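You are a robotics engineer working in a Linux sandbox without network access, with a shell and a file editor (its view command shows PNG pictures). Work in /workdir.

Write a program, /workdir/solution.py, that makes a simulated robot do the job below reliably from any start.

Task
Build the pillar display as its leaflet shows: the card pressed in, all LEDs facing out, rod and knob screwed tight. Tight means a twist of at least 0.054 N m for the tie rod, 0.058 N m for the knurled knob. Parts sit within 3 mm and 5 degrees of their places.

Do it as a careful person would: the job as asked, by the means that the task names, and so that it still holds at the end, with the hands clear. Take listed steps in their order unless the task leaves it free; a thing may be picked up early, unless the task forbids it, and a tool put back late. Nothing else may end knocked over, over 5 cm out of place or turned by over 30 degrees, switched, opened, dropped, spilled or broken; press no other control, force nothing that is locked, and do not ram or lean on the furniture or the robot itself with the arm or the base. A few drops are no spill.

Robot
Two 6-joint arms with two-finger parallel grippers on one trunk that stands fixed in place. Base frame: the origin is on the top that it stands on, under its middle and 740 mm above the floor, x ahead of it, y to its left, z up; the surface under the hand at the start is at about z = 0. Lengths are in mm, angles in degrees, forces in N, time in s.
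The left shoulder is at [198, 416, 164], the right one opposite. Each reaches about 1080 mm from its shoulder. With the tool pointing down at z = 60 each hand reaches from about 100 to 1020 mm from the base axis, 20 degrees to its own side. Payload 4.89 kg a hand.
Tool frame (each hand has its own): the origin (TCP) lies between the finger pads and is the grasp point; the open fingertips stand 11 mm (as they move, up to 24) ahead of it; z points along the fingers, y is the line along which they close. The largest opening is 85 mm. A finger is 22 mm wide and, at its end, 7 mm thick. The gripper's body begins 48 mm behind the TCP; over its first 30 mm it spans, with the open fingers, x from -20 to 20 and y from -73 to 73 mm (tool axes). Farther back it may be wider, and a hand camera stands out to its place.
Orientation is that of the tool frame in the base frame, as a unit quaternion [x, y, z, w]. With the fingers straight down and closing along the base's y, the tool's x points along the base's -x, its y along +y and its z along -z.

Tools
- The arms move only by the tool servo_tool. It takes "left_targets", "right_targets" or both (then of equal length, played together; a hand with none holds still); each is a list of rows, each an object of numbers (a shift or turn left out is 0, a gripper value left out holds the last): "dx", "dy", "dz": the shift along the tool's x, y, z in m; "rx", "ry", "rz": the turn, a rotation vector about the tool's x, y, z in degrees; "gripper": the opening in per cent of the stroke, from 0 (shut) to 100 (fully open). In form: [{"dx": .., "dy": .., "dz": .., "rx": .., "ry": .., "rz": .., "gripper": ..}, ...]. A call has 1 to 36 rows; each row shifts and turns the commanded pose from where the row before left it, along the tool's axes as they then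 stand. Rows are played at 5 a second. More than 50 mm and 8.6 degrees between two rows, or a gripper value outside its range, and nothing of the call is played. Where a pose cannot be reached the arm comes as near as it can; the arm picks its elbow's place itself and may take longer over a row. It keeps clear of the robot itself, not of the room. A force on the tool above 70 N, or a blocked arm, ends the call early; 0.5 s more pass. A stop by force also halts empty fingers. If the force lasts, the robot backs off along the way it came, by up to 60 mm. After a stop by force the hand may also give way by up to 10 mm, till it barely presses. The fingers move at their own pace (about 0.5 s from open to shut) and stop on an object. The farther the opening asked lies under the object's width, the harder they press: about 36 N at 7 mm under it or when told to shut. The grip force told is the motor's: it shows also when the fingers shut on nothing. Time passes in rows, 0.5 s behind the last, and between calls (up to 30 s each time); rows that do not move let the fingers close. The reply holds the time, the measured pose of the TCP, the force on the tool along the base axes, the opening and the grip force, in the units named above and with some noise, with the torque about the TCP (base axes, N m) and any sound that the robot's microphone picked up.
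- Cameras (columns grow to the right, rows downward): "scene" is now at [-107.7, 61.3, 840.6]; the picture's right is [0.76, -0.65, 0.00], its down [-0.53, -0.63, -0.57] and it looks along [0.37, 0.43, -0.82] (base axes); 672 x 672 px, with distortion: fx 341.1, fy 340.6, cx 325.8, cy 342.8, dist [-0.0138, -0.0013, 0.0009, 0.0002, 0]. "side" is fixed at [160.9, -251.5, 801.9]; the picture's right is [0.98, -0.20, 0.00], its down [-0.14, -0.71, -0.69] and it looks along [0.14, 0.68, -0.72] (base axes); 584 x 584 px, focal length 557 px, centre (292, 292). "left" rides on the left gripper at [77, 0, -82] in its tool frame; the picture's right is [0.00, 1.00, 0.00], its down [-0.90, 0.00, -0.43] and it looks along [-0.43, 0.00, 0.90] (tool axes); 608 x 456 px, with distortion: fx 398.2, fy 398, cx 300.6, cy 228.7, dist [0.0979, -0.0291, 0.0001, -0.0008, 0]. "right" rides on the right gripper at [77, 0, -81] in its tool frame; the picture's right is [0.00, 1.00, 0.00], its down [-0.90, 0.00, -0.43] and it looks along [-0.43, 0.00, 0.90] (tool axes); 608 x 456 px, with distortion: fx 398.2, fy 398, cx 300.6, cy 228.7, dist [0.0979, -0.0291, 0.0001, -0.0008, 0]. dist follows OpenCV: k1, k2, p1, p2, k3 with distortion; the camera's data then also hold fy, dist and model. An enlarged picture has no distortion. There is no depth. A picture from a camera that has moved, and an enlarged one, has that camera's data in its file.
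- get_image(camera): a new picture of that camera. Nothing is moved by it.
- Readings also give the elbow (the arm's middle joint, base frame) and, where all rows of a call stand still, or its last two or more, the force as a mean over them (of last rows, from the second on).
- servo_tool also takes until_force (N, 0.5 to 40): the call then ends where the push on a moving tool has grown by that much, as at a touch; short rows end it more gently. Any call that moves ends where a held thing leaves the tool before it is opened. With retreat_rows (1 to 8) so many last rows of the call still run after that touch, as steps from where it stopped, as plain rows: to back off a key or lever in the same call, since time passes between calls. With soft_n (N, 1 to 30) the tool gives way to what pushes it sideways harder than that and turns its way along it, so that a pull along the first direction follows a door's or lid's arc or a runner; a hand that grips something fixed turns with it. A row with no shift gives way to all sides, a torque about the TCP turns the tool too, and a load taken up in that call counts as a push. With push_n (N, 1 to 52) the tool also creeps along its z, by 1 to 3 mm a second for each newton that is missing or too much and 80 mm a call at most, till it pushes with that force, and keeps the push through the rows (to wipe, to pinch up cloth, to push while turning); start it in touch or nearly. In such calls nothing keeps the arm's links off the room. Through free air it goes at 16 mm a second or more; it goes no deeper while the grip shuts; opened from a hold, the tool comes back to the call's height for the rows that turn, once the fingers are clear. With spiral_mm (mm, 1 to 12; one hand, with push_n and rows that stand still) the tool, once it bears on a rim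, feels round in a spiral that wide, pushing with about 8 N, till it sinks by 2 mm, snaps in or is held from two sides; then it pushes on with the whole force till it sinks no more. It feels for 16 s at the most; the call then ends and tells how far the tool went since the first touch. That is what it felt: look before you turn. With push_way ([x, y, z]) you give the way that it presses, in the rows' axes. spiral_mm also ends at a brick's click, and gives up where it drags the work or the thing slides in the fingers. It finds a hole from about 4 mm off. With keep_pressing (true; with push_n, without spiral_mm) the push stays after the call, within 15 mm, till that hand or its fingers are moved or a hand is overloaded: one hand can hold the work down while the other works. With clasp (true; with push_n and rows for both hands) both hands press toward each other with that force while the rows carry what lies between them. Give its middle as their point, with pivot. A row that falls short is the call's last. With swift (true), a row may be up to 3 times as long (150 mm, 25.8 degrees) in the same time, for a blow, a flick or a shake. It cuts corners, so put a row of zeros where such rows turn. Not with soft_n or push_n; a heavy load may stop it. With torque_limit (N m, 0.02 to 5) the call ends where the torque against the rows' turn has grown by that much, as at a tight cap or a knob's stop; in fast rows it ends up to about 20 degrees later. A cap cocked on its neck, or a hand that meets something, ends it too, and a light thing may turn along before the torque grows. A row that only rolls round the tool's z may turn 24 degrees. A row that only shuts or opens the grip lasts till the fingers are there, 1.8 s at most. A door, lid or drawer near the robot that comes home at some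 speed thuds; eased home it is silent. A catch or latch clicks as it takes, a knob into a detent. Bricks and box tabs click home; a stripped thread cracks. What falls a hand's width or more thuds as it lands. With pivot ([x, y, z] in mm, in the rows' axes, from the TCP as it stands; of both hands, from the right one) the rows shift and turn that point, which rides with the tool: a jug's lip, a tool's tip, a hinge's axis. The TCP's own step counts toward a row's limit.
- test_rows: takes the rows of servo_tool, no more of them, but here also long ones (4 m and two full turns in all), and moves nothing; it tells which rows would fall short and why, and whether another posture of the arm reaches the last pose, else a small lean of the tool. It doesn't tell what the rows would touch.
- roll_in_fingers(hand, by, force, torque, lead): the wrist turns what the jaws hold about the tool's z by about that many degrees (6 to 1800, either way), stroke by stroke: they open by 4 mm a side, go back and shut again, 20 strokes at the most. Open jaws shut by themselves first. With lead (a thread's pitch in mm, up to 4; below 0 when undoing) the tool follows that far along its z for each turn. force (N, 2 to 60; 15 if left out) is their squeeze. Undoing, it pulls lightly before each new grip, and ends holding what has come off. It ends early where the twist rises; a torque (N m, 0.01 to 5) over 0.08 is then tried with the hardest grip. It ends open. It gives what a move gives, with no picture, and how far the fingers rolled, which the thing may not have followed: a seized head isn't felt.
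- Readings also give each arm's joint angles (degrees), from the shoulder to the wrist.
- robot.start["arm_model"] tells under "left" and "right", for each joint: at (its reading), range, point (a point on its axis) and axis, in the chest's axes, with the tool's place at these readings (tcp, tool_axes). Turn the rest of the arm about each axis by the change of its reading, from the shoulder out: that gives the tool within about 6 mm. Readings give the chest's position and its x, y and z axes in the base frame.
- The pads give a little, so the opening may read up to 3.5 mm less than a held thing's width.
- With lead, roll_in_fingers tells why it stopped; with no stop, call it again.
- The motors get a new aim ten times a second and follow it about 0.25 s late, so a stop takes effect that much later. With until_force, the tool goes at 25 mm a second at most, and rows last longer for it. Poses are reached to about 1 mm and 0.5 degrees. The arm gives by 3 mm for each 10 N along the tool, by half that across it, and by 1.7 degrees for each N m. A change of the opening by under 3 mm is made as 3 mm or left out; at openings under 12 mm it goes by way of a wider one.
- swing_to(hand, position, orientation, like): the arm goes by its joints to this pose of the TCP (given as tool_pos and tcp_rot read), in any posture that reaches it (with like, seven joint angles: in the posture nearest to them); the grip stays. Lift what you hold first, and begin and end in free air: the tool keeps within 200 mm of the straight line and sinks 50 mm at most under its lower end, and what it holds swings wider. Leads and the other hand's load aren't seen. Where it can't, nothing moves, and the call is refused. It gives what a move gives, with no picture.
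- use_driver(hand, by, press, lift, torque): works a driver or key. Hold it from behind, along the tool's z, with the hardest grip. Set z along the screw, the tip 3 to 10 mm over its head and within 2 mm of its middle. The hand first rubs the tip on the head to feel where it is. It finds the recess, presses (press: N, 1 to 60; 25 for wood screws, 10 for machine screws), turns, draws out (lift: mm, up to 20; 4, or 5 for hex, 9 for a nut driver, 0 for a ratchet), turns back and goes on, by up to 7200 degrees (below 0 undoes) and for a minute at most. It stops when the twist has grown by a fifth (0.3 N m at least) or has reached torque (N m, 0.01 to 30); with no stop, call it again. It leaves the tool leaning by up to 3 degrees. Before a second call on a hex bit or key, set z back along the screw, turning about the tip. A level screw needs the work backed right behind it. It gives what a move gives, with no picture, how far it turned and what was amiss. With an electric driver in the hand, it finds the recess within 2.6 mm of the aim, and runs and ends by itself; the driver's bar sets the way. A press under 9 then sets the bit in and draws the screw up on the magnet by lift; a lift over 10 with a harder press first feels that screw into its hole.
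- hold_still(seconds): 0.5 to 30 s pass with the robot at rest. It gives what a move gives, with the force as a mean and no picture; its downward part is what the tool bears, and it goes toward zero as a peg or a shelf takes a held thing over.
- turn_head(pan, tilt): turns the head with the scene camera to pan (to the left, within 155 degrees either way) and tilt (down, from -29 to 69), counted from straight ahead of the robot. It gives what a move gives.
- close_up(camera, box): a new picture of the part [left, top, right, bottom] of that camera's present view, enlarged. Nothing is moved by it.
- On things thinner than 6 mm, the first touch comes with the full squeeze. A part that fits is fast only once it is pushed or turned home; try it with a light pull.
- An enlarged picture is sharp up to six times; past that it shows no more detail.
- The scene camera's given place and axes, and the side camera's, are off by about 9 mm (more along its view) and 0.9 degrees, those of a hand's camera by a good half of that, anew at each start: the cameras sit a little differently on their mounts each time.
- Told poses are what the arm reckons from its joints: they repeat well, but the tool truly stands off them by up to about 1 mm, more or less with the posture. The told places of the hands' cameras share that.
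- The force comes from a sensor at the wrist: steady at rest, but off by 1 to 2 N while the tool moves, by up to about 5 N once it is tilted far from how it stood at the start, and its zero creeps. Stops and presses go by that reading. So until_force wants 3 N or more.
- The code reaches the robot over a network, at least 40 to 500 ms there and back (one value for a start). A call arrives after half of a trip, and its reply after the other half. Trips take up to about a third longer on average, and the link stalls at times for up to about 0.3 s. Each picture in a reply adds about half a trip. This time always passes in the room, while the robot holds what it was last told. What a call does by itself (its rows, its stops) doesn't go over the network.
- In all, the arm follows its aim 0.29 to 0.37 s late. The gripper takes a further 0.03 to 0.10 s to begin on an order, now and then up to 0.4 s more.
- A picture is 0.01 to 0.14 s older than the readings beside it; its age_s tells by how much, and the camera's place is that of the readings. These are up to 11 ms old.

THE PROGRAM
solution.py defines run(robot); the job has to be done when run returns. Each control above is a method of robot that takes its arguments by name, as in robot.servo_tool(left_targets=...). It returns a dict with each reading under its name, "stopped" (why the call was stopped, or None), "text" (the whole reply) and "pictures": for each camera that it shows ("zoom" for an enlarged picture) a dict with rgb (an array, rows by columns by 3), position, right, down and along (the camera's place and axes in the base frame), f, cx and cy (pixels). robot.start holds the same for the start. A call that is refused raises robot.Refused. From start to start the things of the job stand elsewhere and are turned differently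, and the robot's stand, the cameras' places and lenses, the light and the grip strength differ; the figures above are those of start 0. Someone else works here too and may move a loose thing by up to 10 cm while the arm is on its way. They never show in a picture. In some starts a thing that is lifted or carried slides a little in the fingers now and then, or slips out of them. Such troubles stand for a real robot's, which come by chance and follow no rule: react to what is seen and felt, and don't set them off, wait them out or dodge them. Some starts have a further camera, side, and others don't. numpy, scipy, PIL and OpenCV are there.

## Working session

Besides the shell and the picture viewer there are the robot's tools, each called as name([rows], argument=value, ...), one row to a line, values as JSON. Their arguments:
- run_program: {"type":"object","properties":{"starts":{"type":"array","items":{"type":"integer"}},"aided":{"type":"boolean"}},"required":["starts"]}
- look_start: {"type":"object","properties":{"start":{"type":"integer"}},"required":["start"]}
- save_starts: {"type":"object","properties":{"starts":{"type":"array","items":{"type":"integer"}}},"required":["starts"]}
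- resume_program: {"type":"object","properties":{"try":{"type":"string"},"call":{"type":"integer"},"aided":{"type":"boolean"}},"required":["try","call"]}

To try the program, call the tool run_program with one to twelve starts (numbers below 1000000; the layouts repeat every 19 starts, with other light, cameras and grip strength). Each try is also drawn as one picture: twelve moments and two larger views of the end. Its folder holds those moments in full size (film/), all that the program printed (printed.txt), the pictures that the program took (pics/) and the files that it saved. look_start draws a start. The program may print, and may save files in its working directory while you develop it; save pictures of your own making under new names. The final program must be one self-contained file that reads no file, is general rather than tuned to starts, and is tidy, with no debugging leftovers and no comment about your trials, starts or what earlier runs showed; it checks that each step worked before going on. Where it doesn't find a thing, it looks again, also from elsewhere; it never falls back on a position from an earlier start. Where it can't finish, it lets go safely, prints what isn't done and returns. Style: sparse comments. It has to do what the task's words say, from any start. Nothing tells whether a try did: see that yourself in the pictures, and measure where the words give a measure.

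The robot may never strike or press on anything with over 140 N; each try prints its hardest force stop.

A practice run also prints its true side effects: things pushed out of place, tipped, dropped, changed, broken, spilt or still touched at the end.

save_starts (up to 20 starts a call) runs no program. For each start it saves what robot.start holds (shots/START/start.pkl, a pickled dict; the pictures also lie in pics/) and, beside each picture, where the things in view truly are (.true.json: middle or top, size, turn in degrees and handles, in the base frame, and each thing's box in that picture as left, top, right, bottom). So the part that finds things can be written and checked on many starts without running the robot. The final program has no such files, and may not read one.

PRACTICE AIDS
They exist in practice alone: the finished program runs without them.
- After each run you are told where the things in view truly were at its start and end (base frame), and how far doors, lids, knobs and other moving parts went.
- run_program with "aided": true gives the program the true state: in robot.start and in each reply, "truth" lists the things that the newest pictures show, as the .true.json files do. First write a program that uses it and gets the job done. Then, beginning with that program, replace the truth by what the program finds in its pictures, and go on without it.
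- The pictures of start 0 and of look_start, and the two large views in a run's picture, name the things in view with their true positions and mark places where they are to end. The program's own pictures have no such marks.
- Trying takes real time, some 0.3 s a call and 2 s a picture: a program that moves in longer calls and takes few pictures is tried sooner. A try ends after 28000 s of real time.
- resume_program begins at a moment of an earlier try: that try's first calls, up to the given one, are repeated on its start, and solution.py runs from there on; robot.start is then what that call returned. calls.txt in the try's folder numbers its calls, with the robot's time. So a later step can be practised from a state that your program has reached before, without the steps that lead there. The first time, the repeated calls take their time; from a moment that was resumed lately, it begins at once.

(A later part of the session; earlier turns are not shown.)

```bash
cd /workdir && grep -v " spot \| cal \| orient \| eye " runs/058_start149/log.txt | cut -c1-200 | head -120
```

```text
92 survey 20 [  720.   573. -1463.] base 1.27 holder 0.95 rack 1.12 cap 1.27 knob 1.20
92 leaflet [542.  -6. -88.]
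127 look rack 0.58 n=69 s=0.60 [ 7.49 -9.3   0.54  0.    0.   -0.96] #6
127 trouble the rack stands otherwise than it was thought to
130 look rack 0.86 n=70 s=0.95 [-0.51  6.17  0.21  0.    0.    0.03] #7
140 look holder 0.90 n=75 s=0.95 [-7.65  4.94  0.36  0.    0.   -0.09] #8
140 leaflet [537.   1. -88.]
140 room [0. 0.] [0. 0.]
140 choose card right 4.0 base [ 0. 17. 36.] 7 22
147 look holder 0.91 n=91 s=0.95 [ 0.25 -0.25  0.12  0.    0.   -0.02] #9
154 pin card 0.00 [-1.33  1.15 -0.08 -0.22  0.17 -0.05]  n=130 s=0.81 [-1.26  1.24 -0.08 -0.22  0.17 -0.05] #10
161 seize card False 6.8 [-0.4  -0.03 -0.54  0.06 -0.05 -0.09] [-0.87  0.59  0.71]
163 hand card 1 [ 0.   -0.   -0.07  0.   -0.03 -0.  ]  n=109 s=0.00 [0. 0. 0. 0. 0. 0.] #11
171 dropped card [256.35 -54.16 147.77]
174 trouble the card left the fingers
202 follow cap 0.83 [-6.99  6.64 -0.11  0.    0.    0.23]
202 far card [256. -54.] 0.41 0.41 0.40 #12
229 near card 0.47  #13
229 found card None True 0 [ 215.42 -211.69   48.26  -58.32   75.76   59.  ] 
229 trouble the card could not be taken where it lay
261 follow knob 0.84 [ -1.57 -26.28   0.     0.     0.     0.  ]
261 far card [ 215. -212.] 0.38 0.37 0.36 #14
287 near card 0.47  #15
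287 found card None True 0 [ 215.41 -211.68   48.02  -58.42   75.65   59.09] 
287 trouble the card could not be taken where it lay
319 far card [ 215. -212.] 0.36 0.34 0.29 #16
344 near card 0.45  #17
344 found card None True 0 [ 215.23 -211.49   48.54  -58.5    75.84   59.05] 
344 trouble the card could not be taken where it lay
377 far card [ 215. -211.] 0.33 0.33 0.33 #18
402 near card 0.45  #19
402 found card None True 0 [ 215.45 -211.52   47.92  -58.3    75.43   58.99] 
402 trouble the card could not be taken where it lay
434 far card [ 215. -212.] 0.36 0.36 0.28 #20
458 near card 0.49  #21
483 far card [287.  76.] 0.26 0.25 0.21 #22
507 near card 0.35  #23
507 found card None True 0 [ 215.32 -211.7    48.26  -58.38   75.69   58.88] 
507 trouble the card could not be taken where it lay
539 follow holder 0.88 [-0.62  1.98 -0.    0.    0.   -0.06]
539 far card [ 215. -212.] 0.37 0.36 0.32 #24
563 near card 0.45  #25
587 far card [287.  76.] 0.25 0.25 0.24 #26
610 near card 0.42  #27
638 far card [252. -53.] 0.40 0.39 0.39 #28
664 near card 0.48  #29
664 found card None True 0 [ 215.34 -211.61   48.32  -58.26   75.88   59.17] 
664 trouble the card could not be taken where it lay
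694 far card [ 215. -212.] 0.38 0.37 0.36 #30
720 near card 0.46  #31
747 far card [289.  75.] 0.27 0.26 0.26 #32
770 near card 0.39  #33
799 far card [252. -53.] 0.37 0.37 0.37 #34
826 near card 0.46  #35
851 far card [ 445. -212.] 0.45 0.45 0.45 #36
875 near card 0.40  #37
875 found card None True 0 [ 215.18 -211.57   48.34  -58.17   75.78   59.09] 
875 trouble the card could not be taken where it lay
907 far card [ 215. -212.] 0.37 0.36 0.36 #38
930 near card 0.47  #39
953 far card [289.  75.] 0.31 0.24 0.24 #40
976 near card 0.43  #41
1002 far card [252. -53.] 0.40 0.40 0.39 #42
1028 near card 0.45  #43
1054 far card [ 445. -212.] 0.45 0.45 0.43 #44
1077 near card 0.41  #45
1104 follow knob 0.63 [-1.58 -1.35  0.    0.    0.    0.  ]
1104 far card [100. -12.] 0.35 0.35 0.33 #46
1129 near card 0.48  #47
1155 far card [ -15. -212.] 0.16 0.07 0.06 #48
1199 follow cap 0.88 [ 2.59  0.42  0.17  0.    0.   -0.53]
1199 far card [ 100. -411.] 0.10 0.05 0.05 #49
1226 far card [ 330. -411.] 0.35 0.06 0.03 #50
1252 near card 0.33  #51
1277 follow knob 0.80 [1.9  1.23 0.   0.   0.   0.  ]
1277 far card [ 215. -212.] 0.40 0.39 0.37 #52
1302 near card 0.44  #53
1302 STOP Traceback (most recent call last):
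  File "solution.py", line 2828, in run
    job.build()
    ~~~~~~~~~^^
  File "solution.py", line 2808, in build
    self.persist(self.step)
    ~~~~~~~~~~~~^^^^^^^^^^^
  File "solution.py", line 2794, in persist
    return action()
  File "solution.py", line 2769, in step
    return self.recover()
           ~~~~~~~~~~~~^^
  File "solution.py", line 2744, in recover
    part.local, part.views = self.sight.search(part, places, likely)
                             ~~~~~~~~~~~~~~~~~^^^^^^^^^^^^^^^^^^^^^^
  File "solution.py", line 2324, in search
    raise Hopeless(f'the fallen {part.kind} was not found')
<run_path>.Hopeless: the fallen card was not found
```

View /workdir/runs/058_start149/film.png

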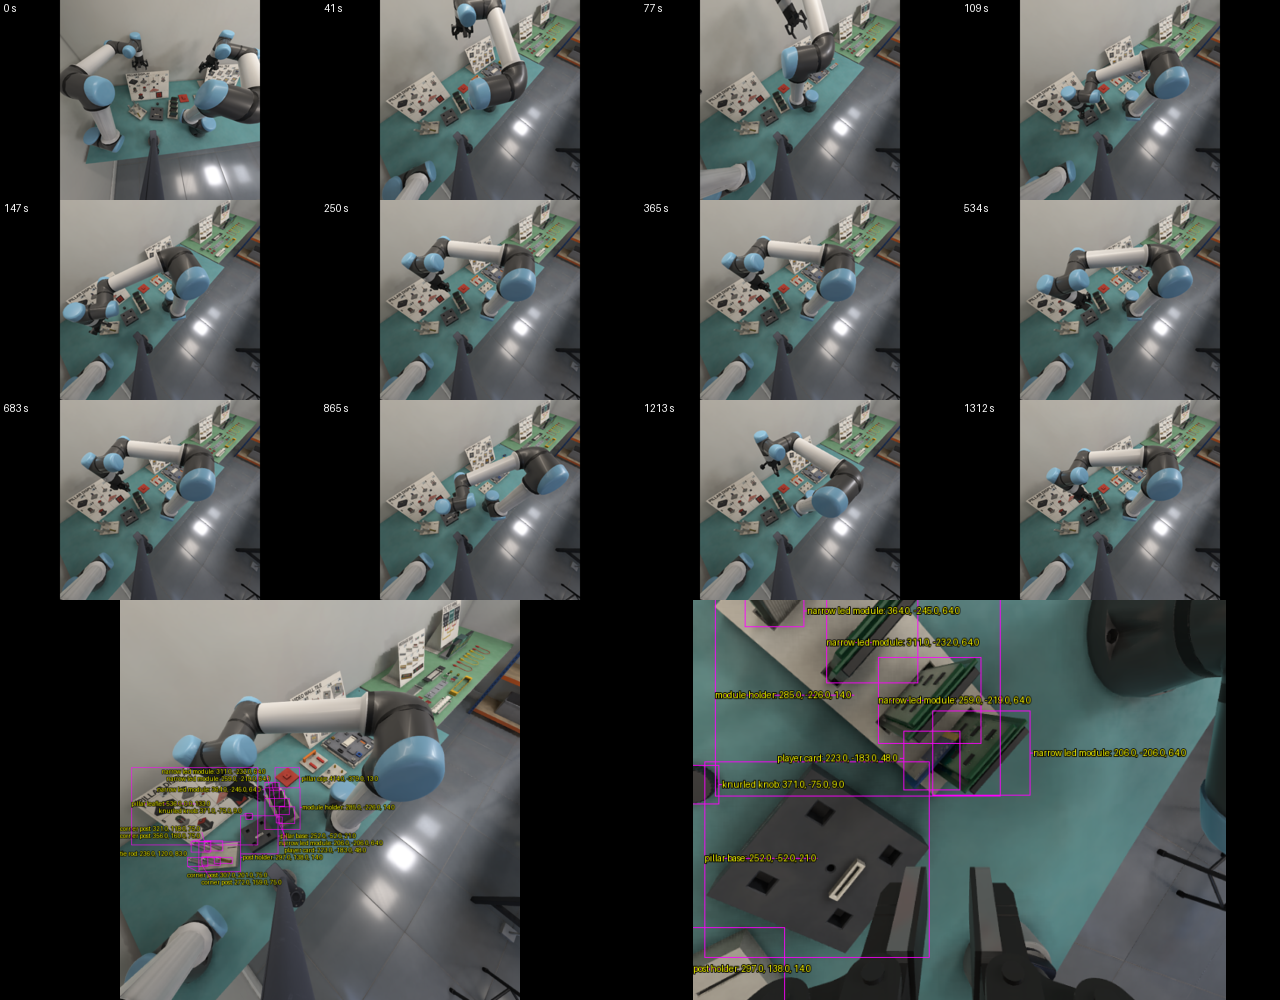

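```bash
cd /workdir && cat src/c_plan.py
```

```text
# ---------------------------------------------------------------- choosing grasps

SPARE, LOOSE = 18.0, 8.0  # the opening over a part's width when taking it and when letting go
FIRST_TURN = range(0, 151, 15)  # the steps of the turn that starts a thread


class Grasp:
    """Where the tool is in a part's frame."""

    def __init__(self, yaw, tilt, height, width, aside=0.0, cost=0.0, y=0.0):
        self.G = shift(0, y, height) @ turn(z=yaw) @ shift(aside) @ DOWN @ turn(y=tilt) @ shift(z=-PAD)
        self.width, self.edgewise = width, width > 35
        self.cost = cost + (tilt / 15) ** 2 + abs(aside) / 10


def above(floor, tilt):
    """The grasp's height at which the lower corner of a tilted finger is at floor."""
    t = math.radians(abs(tilt))
    return floor + 12.5 * math.cos(t) + 11 * math.sin(t)


def grasps(kind, to_seat=True):
    halves, quarters, eighths = (0, 180), range(0, 360, 90), range(0, 360, 45)
    if kind == 'card':
        return [Grasp(a, t, h, 7, math.copysign(s, t), (h - 46) / 4 + s / 3) for a in halves
                for t in (0, 8, -8, 16, -16, 22, -22, 32, -32) for h in (46, 52) for s in (0, 9)]
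    if kind == 'rod':
        return [Grasp(a, 0, 108, 12) for a in eighths]
    if kind == 'post':
        return [Grasp(a, t, 121, 15) for a in quarters for t in (0, 15, -15, 28, -28, 42)]
    if kind == 'module':
        return [Grasp(a, t, 106, 13, math.copysign(s, t), 3 * (t > 0), 0.5) for a in halves
                for t in (-16, -22, 22, -32, 32, -42, 42) for s in (4, 10)]
    if kind == 'cap':
        return [Grasp(a, t, above(13.5, t), 34) for a in quarters for t in (0, 14, -14, 28, -28, 42, -42)]
    if kind == 'knob':
        return [Grasp(a, t, above(2, t), 28) for a in eighths for t in ((0,) if to_seat else (0, 20, -20, 38, -38))]
    return [Grasp(a, t, above(35.5, t), 9, y=17) for a in halves for t in (0, 15, -15, 30, -30, 42)]


def slanted_grasps(kind, across):
    """Grasps for a part that lies or leans, closing along its y or, if across, along its x.

    The fingers come slantwise over its top end and may have to stop short of what it lies on.
    """
    width, half, heights = {
        'card': ((7, 20, (48, 40)), (40, 3.5, (44, 36, 24))), 'rod': ((12, 6, (108, 90, 70, 45)),) * 2,
        'post': ((15, 7.5, (121, 100, 80, 60, 35)),) * 2, 'module': ((13, 33, (104, 85)), (66, 6.5, (100, 80, 60, 40))),
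        'cap': ((34, 17, (30,)),) * 2, 'knob': ((28, 14, (19, 9, -2)),) * 2}[kind][across]
    found, tilts = [], (25, 35, 45, 55, 65, 78, 90, 115, 135, 155)
    for yaw, tilt, (rank, height) in itertools.product((0, 180), tilts, enumerate(heights)):
        cos, sin = np.abs(turn(z=tilt)[:2, 0])
        short = (fingertip(width) - PAD) * sin + 11 * cos - half + 0.6
        over = SHAPES[kind].height - height if tilt < 90 else height
        if over * cos > 55 and over * sin < 45:
            continue
        for aside, s in itertools.product({max(short, 0, half - 14), max(0, half - 14), max(short, half - 3)}, (1, -1)):
            found.append(Grasp(yaw + 90 * across, s * tilt, height, width, s * aside, 3 * rank + aside / 2))
    return found


def table_seats(spots, rests):
    return [flat(*spot, a) @ rest for spot in spots for a in range(0, 360, 45) for rest in rests]


def stroke_of(part, parent):
    """How far a part is lowered into its place on a parent, or on the table."""
    return 0 if parent is None else STROKE[part.kind] if parent.kind == 'base' else 24


class Option:
    """An arm and a grasp that take a part to a seat on a parent, or to a place on the table."""

    def __init__(self, cost, part, arm, grasp, parent, seat):
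        self.cost, self.part, self.arm, self.grasp, self.parent, self.seat = cost, part, arm, grasp, parent, seat
        self.stroke = stroke_of(part, parent)
        self.rim = self.stroke - 1  # the least height at which the part has stood beside its seat

    @property
    def target(self):
        return self.seat if self.parent is None else self.parent.T @ self.seat


def rises(top):
    return sorted({0, 15, 30, 45, 60, top})


def crowding(room):
    return np.where(room < 0, np.inf, np.maximum(8 - room, 0) ** 2 / 12)


def cheapest(options):
    return min(filter(None, options), key=lambda o: o.cost, default=None)


class Planner:
    def __init__(self, world):
        self.world = world

    def rate(self, arm, strokes, opening, ignore=(), load=None):
        """The cost of each stroke (a list of poses); infinite where it cannot be made."""
        T = np.array(strokes)
        config, cost = arm.config(T), np.full(len(T), np.inf)
        low, high = self.world.swing(arm, ignore)
        live = (config[..., 0].min(1) >= low) & (config[..., 0].max(1) <= high)
        room = np.full(len(T), np.inf)
        for some in np.array_split(T, [1], axis=1):
            if live.any() and some.size:
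                rooms = self.world.room(arm, some[live], opening, ignore, load).reshape(live.sum(), -1)
                room[live] = np.minimum(room[live], rooms.min(1))
                live &= room >= 0
        reach, roll = config[live, 0, 1], config[live, 0, 5]
        cost[live] = crowding(room[live]) + (roll / 2.2) ** 2 + np.maximum(np.abs(reach - 450) - 200, 0) / 60
        for S in self.world.shunned[arm]:
            cost += 8 * (norm((T - S)[..., :3, :] * (200, 200, 200, 1)).max(-1) < 25).any(1)
        return cost

    def seating(self, part, arm, grasp, parent, seats, extra=0.0):
        """The best of the seats for a part in this grasp, or None."""
        frame, stroke = np.eye(4) if parent is None else parent.T, stroke_of(part, parent)
        G = inv(part.local) if part.parent is arm else grasp.G
        strokes = [[raised(frame @ S @ G, h) for h in rises(stroke + HOVER)] for S in seats]
        if part.shape.rounds and parent and parent.kind == 'base':
            strokes = [poses + [frame @ S @ turn(z=-a) @ G for a in FIRST_TURN] for poses, S in zip(strokes, seats)]
        costs = extra + self.rate(arm, strokes, grasp.width + LOOSE, [part])
        if costs.min() < np.inf:
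            under, load = [part, parent] + (self.world.on(parent) if parent else []), part_balls(part.shape, inv(G))
            costs += crowding(self.world.room(arm, [s[2] for s in strokes], grasp.width, under, load))
        if costs.min() < np.inf:
            return Option(costs.min(), part, arm, grasp, parent, seats[costs.argmin()])

    def picks(self, part, *sets):
        """The ways to take a part by any of these sets of grasps, as (cost, arm, grasp), the cheapest first."""
        found, top = [], stroke_of(part, part.parent) + part.sunk + HOVER
        sets = [[g for g in choices if abs((part.T @ g.G)[2, 1]) < 0.7] for choices in sets]
        for arm, choices in itertools.product(self.world.arms, filter(None, sets)):
            def rate(heights, opening):
                return self.rate(arm, [[part.drawn(g.G, h) for h in heights] for g in choices], opening, [part])
            opening = min(choices[0].width + SPARE, 85)
            costs = rate(rises(top), opening)
            choices, costs = [g for g, c in zip(choices, costs) if c < np.inf], costs[costs < np.inf]
            if choices and part.astray:
                costs += rate([1], choices[0].width)
            if choices and part.parent is None:
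                costs += 8 * np.isinf(rate((85, 110, 140), opening))
            found += [(c + g.cost + 4 * (not arm.calibrated), arm, g) for c, g in zip(costs, choices) if c < np.inf]
        return sorted(found, key=lambda pick: pick[0])

    def all_picks(self, part):
        sets = [grasps(part.kind, False)] if part.upright else []
        return self.picks(part, *sets, *[slanted_grasps(part.kind, across) for across in (0, 1) if part.astray])

    def best(self, part, picks, parent, seats, extra=0.0):
        """The best way to take a part by one of the picks and bring it to one of the seats, or None."""
        best = None
        for cost, arm, grasp in picks:
            if best and cost + 0.5 >= best.cost:
                break
            best = cheapest([best, self.seating(part, arm, grasp, parent, seats, cost + extra)])
        return best

    def inset(self, T):
        """How near a place is to a shoulder; what stands there is in the way, so it goes first and comes last."""
        return max(0.0, 330 - min(norm(T[:2, 3] - arm.foot[:2]) for arm in self.world.arms))

    def open_seats(self, part, base):
        """The base, its free seats for a part, and what each costs."""
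        taken = [t.local[:3, 3] for t in self.world.on(base, part.kind)]
        seats = [S @ turn(z=a) for S in SEATS[part.kind] if all(norm(S[:3, 3] - p) > 10 for p in taken)
                 for a in TURNS[part.kind]]
        extra = np.array([self.inset(base.T @ S) / 5 for S in seats])
        return base, seats, extra - extra.min()

    def to_base(self, part, base):
        if part.upright:
            return self.best(part, self.picks(part, grasps(part.kind)), *self.open_seats(part, base))

    def next_move(self, kind, base):
        """The best way to bring a part of this kind to the base, or None."""
        parts = [t for t in self.world.things if t.kind == kind and t.parent is not base]
        parts = [t for t in parts if t.astray] or parts
        for part in sorted(parts, key=lambda t: (t.parent is not None, -self.inset(t.T), t.T[0, 3])):
            option = self.to_base(part, base)
            if option:
                return option

    def relay(self, part, spots, onward, rests=(np.eye(4),)):
        """A way to set a part down at one of the spots, from where onward finds a way on."""
        kept = part.local
        picks = [pick for pick in self.all_picks(part) if any((rest @ pick[2].G)[2, 2] < -0.3 for rest in rests)]
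        for spot in spots:
            seats = table_seats([spot], rests)
            while seats and (option := self.best(part, picks, None, seats)):
                part.local = option.seat
                good, part.local = onward(), kept
                if good:
                    return option
                seats = [S for S in seats if S is not option.seat]

    def rescue(self, part, base, spots):
        """A way to bring a stray part, turned round if need be, to the base, its holder or upright onto the table."""
        kept, kind, (parent, seat) = part.local, part.kind, part.home
        ways = [kept] + [kept @ turn(z=180)] * (kind == 'card')
        ways += [kept @ end_for_end(part)] if kind in ('post', 'module') and kept[2, 2] < 0.5 else []
        for part.local in ways:
            picks = self.all_picks(part)
            option = picks and (
                kind in ('card', 'post') and self.best(part, picks, *self.open_seats(part, base))
                or parent and self.best(part, picks, parent, [seat @ turn(z=a) for a in TURNS[kind]])
                or kind not in ('card', 'rod') and self.relay(part, spots, lambda: self.to_base(part, base)))
            if option:
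                return option
        part.local = kept

    def behind(self, part, bearing):
        """Places for the shut fingers from which to push a stray part on a bearing, as (arm, pose), the best first."""
        poses, costs, way = [], [], turn(z=bearing)[:3, 0]
        for f in (0.5, 0.3, 0.7, 0.1, 0.9)[:5 if part.shape.height > 100 else 3]:
            x, y, z = apply(part.T, (0, 0, f * part.shape.height))
            for yaw, tilt, side in itertools.product(range(0, 360, 45), (0, 20, -20, 38, -38), (0, 20, -20)):
                T = flat(x, y, bearing + yaw, max(z - 2, 1.5)) @ DOWN @ turn(x=side) @ turn(y=tilt)
                if (way @ T[:3, :2] * T[2, :2]).max() < 0.08:  # the lowest corner leads, so as not to ride up
                    poses.append(T @ shift(11 * np.sign(tilt), -7 * np.sign(side), -fingertip(0)))
                    costs.append((abs(tilt) + abs(side)) / 10 + 30 * abs(f - 0.5) + 2 * (yaw % 90 > 0))
        poses, backs = np.array(poses), np.outer(np.arange(110), way)
        tips = carried(poses, hand_balls(0)[hand_balls(0)[:, 2] > 0])[:, None]
        gaps = box_distances(tips[..., :3] - backs[:, None], *part.solid) - tips[..., 3]
        poses[:, :3, 3] -= backs[(gaps.min(-1) > 2).argmax(1)]
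        strokes = [[raised(T, h) for h in (0, 15, 40)] for T in poses]
        found = [(cost + 4 * (not arm.calibrated), arm, T) for arm in self.world.arms
                 for cost, T in zip(costs + self.rate(arm, strokes, 0), poses) if cost < np.inf]
        return [place[1:] for place in sorted(found, key=lambda place: place[0])[:20]]

    def pushes(self, part, visited):
        """Ways to push a stray part into the open, as (arm, tool pose, offset), the best first."""
        skin = apply(part.T, lattice(*np.linspace(*part.shape.bounds, 7).T))
        solids = self.world.solids([part]) + [(shift(*arm.foot), box(90, 90, 0, 200)[None]) for arm in self.world.arms]
        solids.append((np.eye(4), np.array([box(10, 3000, 0, 200), box(110, 75, 0, 200)])))

        def room(offset):
            return min(box_distances(skin + offset, T, boxes).min() for T, boxes in solids)
        ways, places = [], {}
        for distance, bearing in itertools.product((25, 50, 85, 130), range(0, 360, 20)):
            offset = distance * turn(z=bearing)[:3, 0]
            if (min(room(f * offset) for f in (0.2, 0.4, 0.6, 0.8, 1)) > min(room(0), 4) - 1.5
                    and all(norm(part.T[:3, 3] + offset - T[:3, 3]) > 15 for T in visited)):
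                ways.append((0.25 * distance - min(room(offset), 45), bearing, offset))
        for _, bearing, offset in sorted(ways, key=lambda way: way[0]):
            if bearing not in places:
                places[bearing] = self.behind(part, bearing)
            for arm, T in places[bearing]:
                stroke = [shift(*f * offset) @ T for f in (1, 0.25, 0.5, 0.75)] + [shift(*offset + 40 * UP) @ T]
                if self.rate(arm, [stroke], 0, [part])[0] < np.inf:
                    yield arm, T, offset
                    break

    def drag(self, thing, offset):
        """A way to slide the base by its card slot, or the rack by a module, or None."""
        riders = self.world.on(thing)
        goal = shift(*offset) @ thing.T
        rim = np.array([e[0] + f * (e[1] - e[0]) for e in thing.shape.edges[:4] for f in np.arange(0, 1, 0.1)])
        rim = np.c_[rim[:, :2], np.full(len(rim), 9.0), np.full(len(rim), 1.0)]
        before, after = (self.world.ball_room(np.c_[apply(T, rim[:, :3]), rim[:, 3]][None], [thing] + riders)[0]
                         for T in (thing.T, goal))
        if after < min(before, 6) or (thing.kind == 'base' and riders):
            return None
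        handles = [thing] if thing.kind == 'base' else sorted(riders, key=lambda t: self.inset(t.T))
        for handle in handles:
            choices, options = grasps(handle.kind), []
            for arm in self.world.arms:
                here = [handle.T @ g.G for g in choices]
                costs = self.rate(arm, [[T, raised(T, 36)] for T in here], choices[0].width + SPARE, [handle])
                kept, thing.local = thing.local, goal
                costs += self.rate(arm, [[shift(*offset, h) @ T for h in (0, 36)] for T in here],
                                   choices[0].width + LOOSE, [handle])
                thing.local = kept
                costs += 4 * (not arm.calibrated)
                options += [Option(c + g.cost, handle, arm, g, None, shift(*offset) @ handle.T)
                            for c, g in zip(costs, choices) if c < np.inf]
            if options:
                return cheapest(options)

    def rehearse(self, base, kinds):
        """How many parts of these kinds can be brought to the base in turn; a part on the table may be relayed."""
        things, arms = self.world.things, self.world.arms
        kept, count = ([(t.parent, t.local) for t in things], [arm.T for arm in arms]), 0
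        self.world.margin += 3
        for kind in kinds:
            if kind in ('cap', 'knob'):
                ghost = Thing(kind, base.T @ SEATS[kind][0])
                option = self.to_base(ghost, base)
                ghost = [t for t in things if t.kind == kind]
            else:
                option = self.next_move(kind, base)
                ghost = [option.part] if option else []
            if option is None:
                break
            for part in ghost:
                part.attach(base, option.target)
            option.arm.T, count = option.target @ option.grasp.G, count + 1
        self.world.margin -= 3
        for thing, (parent, local) in zip(things, kept[0]):
            thing.parent, thing.local = parent, local
        for arm, T in zip(arms, kept[1]):
            arm.T = T
        return count

    def make_room(self, base, rack, kinds):
        """The least offsets of the rack and the base with which the arms get at all seats and parts."""
        foot = min((arm.foot for arm in self.world.arms), key=lambda p: norm(base.T[:3, 3] - p))
        along = rack.T[:2, 1] * np.sign(rack.T[:2, 1] @ (rack.T[:3, 3] - foot)[:2])
        bearing = math.degrees(math.atan2(*(base.T[:3, 3] - foot)[1::-1]))
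        outward = [d * turn(z=bearing + a)[:2, 0] for d in (15, 30, 44) for a in (0, 35, -35, 65, -65)]
        still = [np.zeros(2)]
        pairs = itertools.product(still + [d * along for d in range(15, 106, 15) if self.drag(rack, d * along)],
                                  still + outward)
        kept, best = (rack.local, base.local), (-1, None)
        for pair in sorted(pairs, key=lambda p: norm(p[0]) + 2.5 * norm(p[1])):
            rack.local, base.local = shift(*pair[0]) @ kept[0], kept[1]
            if pair[1].any() and not self.drag(base, pair[1]):
                continue
            base.local = shift(*pair[1]) @ kept[1]
            best = max(best, (self.rehearse(base, kinds), pair), key=lambda b: b[0])
            if best[0] == len(kinds):
                break
        rack.local, base.local = kept
        return best[1]
```

```bash
cd /workdir && cat src/b_arm.py; cat dev/lib.py; ls dev
```

```text
# ---------------------------------------------------------------- the arms

PAD = 12.0  # a grasp's point lies this far ahead of the TCP
SAG = 24.0  # how far a part may slide in the fingers and still be held
HOVER = SAG + 8
OVERHEAD = 190.0  # above everything on the table
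MAST = np.array([(0, 0, 35, 62), (45, 0, 100, 45), (-55, 0, 100, 45)]
                + [(13 - 0.2 * z, 0, z, 40) for z in range(140, 800, 50)] + [(-140, 0, 860, 100)], float)


def fingertip(opening):
    """How far the fingers' ends are ahead of the TCP."""
    return math.sqrt(57 ** 2 - (opening / 2 - 5) ** 2) - 32.5


def finger_boxes(opening):
    half, tip = opening / 2, fingertip(opening)
    one = [((-11, half, tip - 7), (11, half + 7, tip)), ((-11, half, tip - 38), (11, half + 14, tip - 6)),
           ((-14, half + 2, tip - 58), (14, half + 32, tip - 40)), ((-18, 20, -84), (18, 65 + opening / 8, -56)),
           ((-18, half / 2 + 8, -58), (18, half / 2 + 48, tip - 58))]
    one = np.array(one, float)
    return np.sort(np.concatenate([one, one * (1, -1, 1)]), axis=1)


@lru_cache(128)
def hand_model(opening):
    balls = [fill(low, high, 5 if high[2] > -30 else 10) for low, high in finger_boxes(opening)]
    body = [(0, 0, -74, 28), (0, 22, -74, 27), (0, -22, -74, 27), (0, 0, -115, 44), (0, 0, -155, 46),
            (83, 0, -96, 26), (55, 0, -112, 22), (-44, 0, -102, 31)]
    return np.concatenate([np.concatenate(balls) + (0, 0, 0, 1), body])


def hand_balls(opening):
    """The gripper and its camera as balls in the tool frame, margins included."""
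    return hand_model(round(opening))


def part_balls(shape, T, sag=SAG):
    """A part held at pose T in the tool frame as balls, with the room that it takes if it slides down."""
    low, high = shape.bounds
    balls = fill(np.minimum(low, -6) * (1, 1, 0) - sag * UP, np.maximum(high, 6), 9)
    return np.c_[apply(T, balls[:, :3]), balls[:, 3]]


def carried(T, balls):
    """Balls given in the tool frame, at poses T."""
    points = np.einsum('nij,kj->nki', T[:, :3, :3], balls[:, :3]) + T[:, None, :3, 3]
    return np.concatenate([points, np.broadcast_to(balls[:, 3:], points.shape[:2] + (1,))], -1)


class Arm:
    """A UR5e in its elbow-up posture.

    A config is (heading, reach and height of the wrist, pitch, lean, roll), angles in radians.
    """
    UPPER, FORE, SHOULDER, ASIDE, WRIST, TOOL = 425.0, 392.0, 164.0, 134.0, 100.0, 242.0
    HOUSING = ((70, 64), (115, 72), (147, 77))  # the shoulder as balls along its axis

    def __init__(self, name, foot):
        self.name, self.foot = name, np.array([foot[0], foot[1], 0.0])
        self.side = -1.0 if name == 'left' else 1.0
        self.column = np.array([(*foot[:2], z, r) for z, r in ((15, 80), (80, 66), (160, 66), (195, 62))])
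        self.T, self.aim = np.eye(4), np.eye(4)
        self.opening, self.shut = 85.0, False
        self.held, self.gripped, self.slid, self.unsure = None, 0.0, 0.0, False
        self.eye, self.calibrated = np.eye(4), False

    def axes(self, heading, pitch):
        zero = np.zeros_like(heading)
        ahead = np.stack([np.cos(heading), np.sin(heading), zero], -1)
        left = np.stack([-np.sin(heading), np.cos(heading), zero], -1)
        c, s = np.cos(pitch)[..., None], np.sin(pitch)[..., None]
        return ahead, left, c * ahead - s * UP, -s * ahead - c * UP

    def config(self, T):
        x, z = T[..., :3, 0], T[..., :3, 2]
        w = T[..., :3, 3] - self.TOOL * z - self.foot
        reach = np.sqrt(np.maximum(w[..., 0] ** 2 + w[..., 1] ** 2 - self.ASIDE ** 2, 0))
        heading = np.arctan2(w[..., 1], w[..., 0]) - self.side * np.arctan2(self.ASIDE, reach)
        heading = (heading + math.pi) % (2 * math.pi) - math.pi
        ahead, left, _, _ = self.axes(heading, heading)
        pitch = np.arctan2(-(z * ahead).sum(-1), -z[..., 2])
        link = self.axes(heading, pitch)[2]
        lean = np.arcsin(np.clip((z * left).sum(-1), -1, 1))
        roll = np.arctan2((x * np.cross(z, link)).sum(-1), -(x * link).sum(-1))
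        return np.stack([heading, reach, w[..., 2], pitch, lean, roll], -1)

    def pose(self, c):
        heading, reach, height, pitch, lean, roll = np.moveaxis(c, -1, 0)
        ahead, left, link, down = self.axes(heading, pitch)
        z = np.cos(lean)[..., None] * down + np.sin(lean)[..., None] * left
        x = np.sin(roll)[..., None] * np.cross(z, link) - np.cos(roll)[..., None] * link
        T = np.zeros(heading.shape + (4, 4))
        T[..., :3, 0], T[..., :3, 1], T[..., :3, 2], T[..., 3, 3] = x, np.cross(z, x), z, 1
        T[..., :3, 3] = (self.foot + reach[..., None] * ahead + self.side * self.ASIDE * left
                         + height[..., None] * UP + self.TOOL * z)
        return T

    def links(self, T):
        """For poses T: the room left to the joints' limits, and the links as balls."""
        heading, reach, height, pitch, lean, roll = np.moveaxis(self.config(T), -1, 0)
        ahead, left, link, _ = self.axes(heading, pitch)
        inward = self.side * left
        a, h = reach - self.WRIST * np.cos(pitch), height + self.WRIST * np.sin(pitch) - self.SHOULDER
        span = np.maximum(np.hypot(a, h), 40)
        lift = np.arctan2(a, h) - np.arccos(
            np.clip((span ** 2 + self.UPPER ** 2 - self.FORE ** 2) / (2 * span * self.UPPER), -1, 1))
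        room = np.minimum.reduce([
            span - 162, 800 - span, reach - 50, 3 * (166 - np.degrees(np.abs(heading))),
            3 * (168 - np.degrees(np.abs(roll))), 3 * (np.degrees(lift) + 88), 3 * (66 - np.degrees(np.abs(lean)))])
        shoulder = self.foot + self.SHOULDER * UP
        elbow = shoulder + self.UPPER * (np.sin(lift)[:, None] * ahead + np.cos(lift)[:, None] * UP)
        wrist = shoulder + a[:, None] * ahead + h[:, None] * UP
        hand, z = T[:, :3, 3] - self.TOOL * T[:, :3, 2], T[:, :3, 2]
        balls = [(shoulder + s * inward, r) for s, r in self.HOUSING]
        balls += [(shoulder + f * (elbow - shoulder) + 138 * inward, 60) for f in np.linspace(0.1, 0.9, 7)]
        balls += [(elbow + s * inward, 72) for s in (7, 80, 150)]
        balls += [(elbow + f * (wrist - elbow) + 7 * inward, 54) for f in np.linspace(0.15, 0.9, 6)]
        balls += [(wrist + s * inward, 54) for s in (-15, 60, 130)]
        balls += [(wrist + self.ASIDE * inward - 25 * link, 54), (hand - 50 * link, 54),
                  (hand - 20 * z, 54), (hand + 45 * z, 50)]
        return room, np.stack([np.c_[p, np.full(len(p), r)] for p, r in balls], 1)

    def body(self, T, opening):
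        """The hand as a few large balls, with the margin that the robot keeps to itself."""
        hand = [(0, 0, -80, 44), (0, 0, -120, 54), (83, 0, -96, 35), (-44, 0, -102, 41)]
        for s in (-1, 1):
            hand += [(0, s * (opening / 2 + 7), 8, 29), (0, s * (opening / 2 + 18), -28, 32),
                     (0, s * (50 + opening / 8), -62, 34)]
        return carried(T, np.array(hand))

    def bulk(self, T):
        """The whole arm as large balls, with what it holds."""
        balls = [self.links(T)[1], self.body(T, 85)]
        if self.held:
            *half, top = self.held.shape.bounds[1]
            axis = apply(self.held.local, lattice((0,), (0,), np.linspace(0, top, 4)))
            balls.append(carried(T, np.c_[axis, np.full(4, norm(half) + 10)]))
        return np.concatenate(balls, 1)

    def collar_gaps(self, balls):
        """For each pose, the least gap between the balls and the wide part of the first joint, just over the table."""
        d = np.stack([norm(balls[..., :2] - self.foot[:2]) - 99, np.abs(balls[..., 2] - 77) - 39], -1)
        return (norm(np.maximum(d, 0)) + np.minimum(d.max(-1), 0) - balls[..., 3]).min(1)


def ball_gaps(a, b):
    """The least gap between balls a (poses, balls, 4) and balls b, for each pose."""
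    d = norm(a[:, :, None, :3] - b[..., None, :, :3]) - a[:, :, None, 3] - b[..., None, :, 3]
    return d.min((1, 2))


def walls(ends):
    far, left, right = ends
    return [(np.eye(4), np.array([b], float)) for b in (
        [(far - 10, -3000, 0), (3000, 3000, 3000)], [(-3000, left + 20, 0), (3000, 3000, 3000)],
        [(-3000, -3000, 0), (3000, right - 20, 3000)])]


class World:
    """What stands where, and how much room an arm has among it."""

    def __init__(self, arms):
        self.arms, self.things, self.fixed, self.margin = arms, [], [], 0.0
        self.shunned = {arm: [] for arm in arms}  # poses that an arm has failed to get to

    def other(self, arm):
        return self.arms[arm is self.arms[0]]

    def fence(self, leaflet, ends):
        """Takes in the walls, the leaflet and whatever stands beyond the kit on either side."""
        ys = [t.T[1, 3] for t in self.things] + [leaflet[1, 3]]
        spans = [(-228, 228), (-3000, min(ys) - leaflet[1, 3] - 260), (max(ys) - leaflet[1, 3] + 260, 3000)]
        self.fixed = [(leaflet @ turn(y=35), np.array([[(0, a, -10), (60, b, 40)], [(-14, a, 40), (60, b, 345)]]))
                      for a, b in spans]
        self.fixed += [(leaflet, np.array([[(120, a, 0), (200, b, 170)]], float)) for a, b in spans[:1]]
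        self.fixed += [(np.eye(4), np.array([b], float)) for b in (
            [(150, -3000, 0), (3000, min(ys) - 200, 75)], [(150, max(ys) + 200, 0), (3000, 3000, 75)])]
        self.fixed += walls(ends)

    def on(self, parent, kind=None):
        return [t for t in self.things if t.parent is parent and kind in (None, t.kind)]

    def solids(self, ignore=()):
        loose = [t for t in self.things if not isinstance(t.parent, Arm) and t not in ignore]
        return [t.solid for t in loose] + self.fixed

    def ball_room(self, balls, ignore=(), cap=40.0):
        room = np.minimum((balls[..., 2] - balls[..., 3]).min(-1) + 1, cap)
        for T, boxes in self.solids(ignore):
            corners = apply(T, lattice(*zip(boxes[:, 0].min(0), boxes[:, 1].max(0))))
            reach = balls[..., 3:] + cap
            near = ((balls[..., :3] > corners.min(0) - reach) & (balls[..., :3] < corners.max(0) + reach)).all(-1)
            if near.any():
                picked = balls[near]
                np.minimum.at(room, np.nonzero(near)[0], box_distances(picked[:, :3], T, boxes) - picked[:, 3])
        return room

    def room(self, arm, poses, opening, ignore=(), load=None):
        """The least free distance at each pose; below zero it is out of reach or touches something."""
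        T = np.array(poses).reshape(-1, 4, 4)
        room, links = arm.links(T)
        whole = np.concatenate([links, arm.body(T, opening)], 1)
        columns = np.concatenate([a.column for a in self.arms])
        room = np.minimum.reduce([
            room, ball_gaps(whole[:, 22:], links[:, :3]) + 2, ball_gaps(whole[:, 22:], links[:, 3:10]) + 6,
            ball_gaps(arm.body(T, 85), links[:, 13:20]) - 4, ball_gaps(whole[:, 13:], columns),
            ball_gaps(whole[:, 3:], MAST)]) - self.margin
        live = room > -5
        if live.any():
            hand = hand_balls(opening) if load is None else np.concatenate([hand_balls(opening), load])
            hand = carried(T[live], hand)
            room[live] = np.minimum.reduce([room[live], self.ball_room(links[live], ignore),
                                            self.ball_room(hand, ignore, 20.0),
                                            *(a.collar_gaps(hand) for a in self.arms)])
            if load is not None:
                robot = np.concatenate([links[live, :10], np.tile(arm.column, (live.sum(), 1, 1))], 1)
                room[live] = np.minimum(room[live], ball_gaps(hand[:, -len(load):], robot) - 4)
        return room

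    def swing(self, arm, ignore=()):
        """The headings that the arm can turn to before its shoulder sweeps into something."""
        now = arm.config(arm.T)[0]
        headings = now + np.radians(np.arange(-200, 201))
        inward = arm.side * arm.axes(headings, headings)[1]
        balls = [np.c_[arm.foot + arm.SHOULDER * UP + s * inward, np.full(len(inward), r)] for s, r in arm.HOUSING]
        room = self.ball_room(np.stack(balls, 1), ignore) - self.margin / 2
        tight = room < min(room[200], 1) - 0.01
        above, below = np.nonzero(tight[200:])[0], np.nonzero(tight[200::-1])[0]
        return (headings[201 - below[0]] if len(below) else -math.pi,
                headings[199 + above[0]] if len(above) else math.pi)
import sys,glob,pickle,time; sys.path.insert(0,'/workdir/dev')
exec(compile(''.join(open(p).read() for p in sorted(glob.glob('/workdir/src/*.py'))),'src','exec'))
from PIL import Image
Spy=lambda r:r
note=trace=errs=truth=lambda *a,**k:None
from mont import mont
np.set_printoptions(precision=2,suppress=True,linewidth=170)
def view(d,eye=None):
    v=View.__new__(View); v.rgb=d['rgb'].astype(np.float32); v.f=d['f']; v.centre=d['centre']; v.told=d['told']; v.arm=None; v.screens=d.get('screens',[]); v.tag=d['tag']; v.d=d
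    if d.get('tool') is not None:
        v.tool=d['tool']; v.arm=Arm('left',(60,420)); v.arm.eye=d.get('eye',np.eye(4)) if eye is None else eye
        if not v.screens: v.screens=[(v.tool,finger_boxes(85)+[[-2],[2]])]
    return v
def lines(v,E,img=None,col=(255,255,0),s=1,gain=1.3):
    im=cv2.resize(np.clip(v.rgb*gain,0,255).astype(np.uint8),None,fx=s,fy=s,interpolation=cv2.INTER_CUBIC) if img is None else img
    for a,b in np.clip((v.project(np.array(E,float).reshape(-1,3)).reshape(-1,2,2)+0.5)*s-0.5,-5000,5000):
        cv2.line(im,tuple((a*16).astype(int)),tuple((b*16).astype(int)),col,1,cv2.LINE_AA,4)
    return im
def old(name,h='left'):
    p=pickle.load(open(f'/workdir/runs/{name}.pkl','rb')); st=p.get('state')
    a=Arm(h,(60,420)); a.eye=twist(np.load('/workdir/dev/he4.npy')) if h=='left' else np.eye(4)
    a.T=shift(*st[h+'_tool_pos']); a.T[:3,:3]=Rotation.from_quat(st[h+'_tcp_rot']).as_matrix(); a.opening=st[h+'_gripper_width']
    return View(p,a)
def draw(m,img=None,s=1,gain=1.5,T=None):
    v=m.view; im=cv2.resize(np.clip(v.rgb*gain,0,255).astype(np.uint8),None,fx=s,fy=s,interpolation=cv2.INTER_CUBIC) if img is None else img
    for p,f in zip((m.pixels(m.x)+0.5)*s-0.5,m.fits):
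        cv2.circle(im,tuple((p*16).astype(int)),16,(255,255,0) if f else (255,0,255),-1,cv2.LINE_AA,4)
    return im
def shot(run,n):
    d=pickle.load(open(glob.glob(f'/workdir/runs/{run}*/dbg/{n:03d}_*.pkl')[0],'rb'))
    a=None
    if d['eye'] is not None: a=Arm('left',(60,420)); a.eye=d['eye']; a.T=d['told']@inv(MOUNT)
    v=View(d['rgb'],d['f'],d['centre'],d['told'],a,d['screens'],d['balls'])
    th=[Thing(k,T) for k,T,p in d['things']]
    for t,(k,T,p) in zip(th,d['things']):
        if p is not None: t.attach(a if p=='arm' else th[p],T)
    return v,th,[th[i] for i in d['chosen']],d
across.py
base0.py
base1.py
build.py
card_only.py
chk.py
dead.py
det2.py
det3.py
det_data.py
det_test.py
draw.py
drops.py
ed.py
fall.py
foot.py
full.py
hand2.py
hand3.py
hand4.py
hand5.py
hand6.py
hand7.py
hand_test.py
he4.npy
hunt_show.py
hunt_test.py
inject.py
knob.py
layouts.py
lib.py
m1.py
m2.py
m3.py
m4.py
meas.py
mont.py
moved.py
notes.py
odd_cache.py
odd_data.py
odd_eval.py
odd_feat.py
path.py
plan_test.py
probe.py
probe_lean.py
replay.py
resc.py
resc2.py
resc3.py
resume.py
self.py
show.py
sim.py
sim0_result.txt
slips.py
src_040
src_043
src_045
state.py
stray_data.py
stray_test.py
t.py
tail_survey.py
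unused.py
why.py
```

```bash
cd /workdir && cat dev/fall.py | head -80; echo ------; cat dev/resc3.py | head -70; echo -----; cat dev/drops.py | head -40; python3 -c "import mujoco" 2>&1 | tail -1; python3 -c "import pybullet" 2>&1 | tail -1
```

```text
import traceback
def run(robot):
    job=Job(robot); start_notes(job); rig=job.rig; sight=job.sight; w=job.world
    rng=np.random.default_rng(int(abs(robot.start['right_tool_pos'][1])*10+robot.start['pictures']['scene']['rgb'].sum()%1000))
    sides = np.array([(1, 0), (-0.5, 0.87), (-0.5, -0.87), (0, 0)])
    def find(kind):
        return next((x for x in NOTES.get('truth') or [] if x['name']==TRUE[kind]),None)
    def where(kind):
        for pan in (45,-45):
            rig.head_pictures(pan,[])
            if find(kind): return find(kind)
    try:
        sight.survey()
        main=min(w.arms,key=lambda arm: norm(arm.foot-job.base.T[:3,3])); sight.calibrate(main)
        for kind,count in (('knob',5),('cap',3)):
          part=sight.kit[kind]
          try:
            for k in range(count):
                o=min((o for a in [0] for o in [job.planner.shift_to(part,None,table_seats(sight.free_spots(part)[:3],[np.eye(4)]))] if o),default=None)
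                if o is None: print('no option',kind); break
                arm=o.arm; sight.calibrate(arm); rig.grip(arm,85 if kind=='cap' else 60); G=part.T@o.grasp.G
                rig.travel(arm,raised(G,50)); rig.feel(arm,G); rig.grip(arm,0); rig.move(arm,raised(G,30),10)
                if arm.opening<5: print('missed'); break
                part.attach(arm,raised(part.T,30)); arm.held=part
                at=job.base.T[:2,3]+rng.uniform(0.1,1)*(part.T[:2,3]-job.base.T[:2,3])
                for _ in range(8):
                    try: rig.travel(arm,shift(*at,205)@twist(np.r_[0,0,0,rng.uniform(-9,9,2),0])@shift(*-part.T[:3,3])@arm.T); break
                    except NoWay: at=job.base.T[:2,3]+rng.uniform(-100,100,2)
                at=part.T[:2,3]; arm.held=None; rig.servo(arm,[{'gripper':(arm.opening+5)/.852},{},{},{},{},{},{},{},{}]); arm.shut=False
                part.attach(None,shift(*at)); w.things.remove(part)
                views=sight.surround(np.r_[at,20],400,170*sides); t=find(kind) or where(kind)
                note('far',kind,at.round(),t,view=views[-1],more=views,extra=dict(t=t,at=at))
                print(kind,at.round(),t and (t['centre'],t['size'],t['yaw'],t['tilt']))
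                if not t: break
                c=np.array(t['centre'])
                close=sight.surround(c,260,95*sides[:3],lattice(*np.add.outer(c,(-45,45) if kind=='knob' else (-75,75))))
                if close: note('near',kind,find(kind),view=close[0],more=close,extra=dict(t=find(kind) or t))
                if c[2]<0 or kind=='cap' and t['tilt']>5: break
                part.attach(None,flat(c[0],c[1],t['yaw'],t['foot_top_z'][0]+(4 if 45<t['tilt']<135 else 0))); w.things.append(part)
          except Trouble as t: print(kind,t); job.withdraw()
    except Exception: print(traceback.format_exc()[-900:])
    job.withdraw()
------
from resc import *
exec(open('/workdir/dev/resc2.py').read().split('rng=')[0])
def case(run):
    f=sorted(glob.glob(f'/workdir/runs/{run}*/dbg/*near*.pkl'))[-1]; n=int(f.split('/')[-1][:3]); kind=f.split('_')[-1][:-4]
    s=int(run.split('start')[1])%19; w,th=setup(s); _,things,_,d=shot(run,n); w.things=things; th={t.kind:t for t in things if t.kind in TOPS}
    part=Thing(kind,d['pose']); part.views=[1]; w.things.append(part)
    st=[t for t in stock(th['holder'],th['rack']) if t.kind==kind]; part.home=st[0].home if st else (None,np.eye(4))
    if part.shape.rounds: part.local = part.T @ turn(z=math.degrees(math.atan2(-part.T[2, 0], part.T[2, 1])))
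    p=Planner(w); job=Job.__new__(Job); job.planner=p; job.sight=S(w,th,p); job.base=th['base']; t0=time.time()
    o=job.detour(part)
    picks=[int((p.rate(a,[[part.drawn(g.G,h) for h in (0,25,32)] for g in ch],min(ch[0].width+18,85),[part])<np.inf).sum()) for ac in (0,1) for a in w.arms for ch in [slanted_grasps(kind,ac)]]
    print(run,kind,picks,'NONE' if o is None else (o.parent.kind if o.parent else 'stand' if o.seat[2,2]>.5 else 'lay',o.arm.name,o.grasp.width,round(o.cost)),f'{time.time()-t0:.0f}s',flush=True)
for r in sys.argv[1:]: case(r)
-----
import copy
def where(part):
    t=NOTES.get('truth') or []
    if isinstance(t,dict): t=t.get('things',[])
    return [x for x in t if x['name']==TRUE[part.kind]]
def run(robot):
    job=Job(robot); start_notes(job); rig,sight,world=job.rig,job.sight,job.world
    rng=np.random.default_rng(int(abs(robot.start['right_tool_pos'][1])*10))
    sight.survey(); job.persist(job.prepare)
    for kind in ('card','rod','post','post','module','module','post','module','cap'):
        for n in range(3):
            try:
                o=job.choose(kind); part,arm=o.part,o.arm; G=o.grasp.G
                s=rng.uniform(0.3,1)*{'card':20,'rod':45,'post':29,'module':25,'cap':8,'knob':8}[kind]; w=rng.uniform(-7,7)*(kind in('card','module','post','rod'))
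                o.grasp=copy.copy(o.grasp); o.grasp.G=shift(z=s)@G@shift(z=PAD)@turn(y=w)@shift(z=-PAD)
                if kind=='rod' and s>26: o.grasp.width=6
                if kind=='card' and s>17: o.grasp.width=3.5
                home=part.T
                job.take(o); true=part.local; part.local=inv(G); part.gripped={'rod':12,'card':7,'post':15,'module':13}.get(kind,arm.opening)
                NOTES['extra']=dict(true=arm.T@true,before=part.T,opening=arm.opening,gripped=part.gripped)
                sight.in_hand(arm); part.local=true; NOTES['extra']=None
                h=rng.choice([0,40,80,130]); side=rng.uniform(-1,1,2)*(60 if n==2 else 1.5)
                rig.move(arm,[raised(arm.aim,h if n<2 else 130),shift(*side,h if n<2 else 130)@arm.aim],20)
                arm.held=None; fell=part.T
                rig.servo(arm,[{'gripper':(arm.opening+3)/0.852},{},{},{},{},{},{},{}]); arm.shut=False
                part.parent,part.local=part.home
                rig.grip(arm,85)
                world.things.remove(part)
                used=[]
                for k,(dx,dy) in enumerate(((0,0),(90,0),(-45,80),(-45,-80))):
                    cams=[(c+norm((T@MOUNT)[:2,3]-fell[:2,3]-(1.8*dx,1.8*dy))/20,T) for c,T in sight.around([*fell[:2,3],20],(400,460))]
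                    with suppress(NoWay):
                        a=sight.vantage([arm],[],cams); v=rig.picture(a)
                        NOTES['extra']=dict(kind=kind,fell=fell,home=home,k=k)
                        c=[x for x in where(part) if all(norm(np.array(x['centre'])-apply(t.T,t.shape.bounds.mean(0)))>9 for t in world.things if t.kind==kind)]
                        mid=apply(home,part.shape.bounds.mean(0))
                        back=any(norm(np.array(x['centre'])-mid)<14 and x.get('tilt',0)<14 for x in c)
                        note('drop',kind,k,'h',round(fell[2,3]),'back' if back else [(np.round(np.array(x['centre'])-(*mid[:2],0)),x.get('tilt')) for x in c],view=v)
                        if back: break
                NOTES['extra']=None
ModuleNotFoundError: No module named 'pybullet'
```

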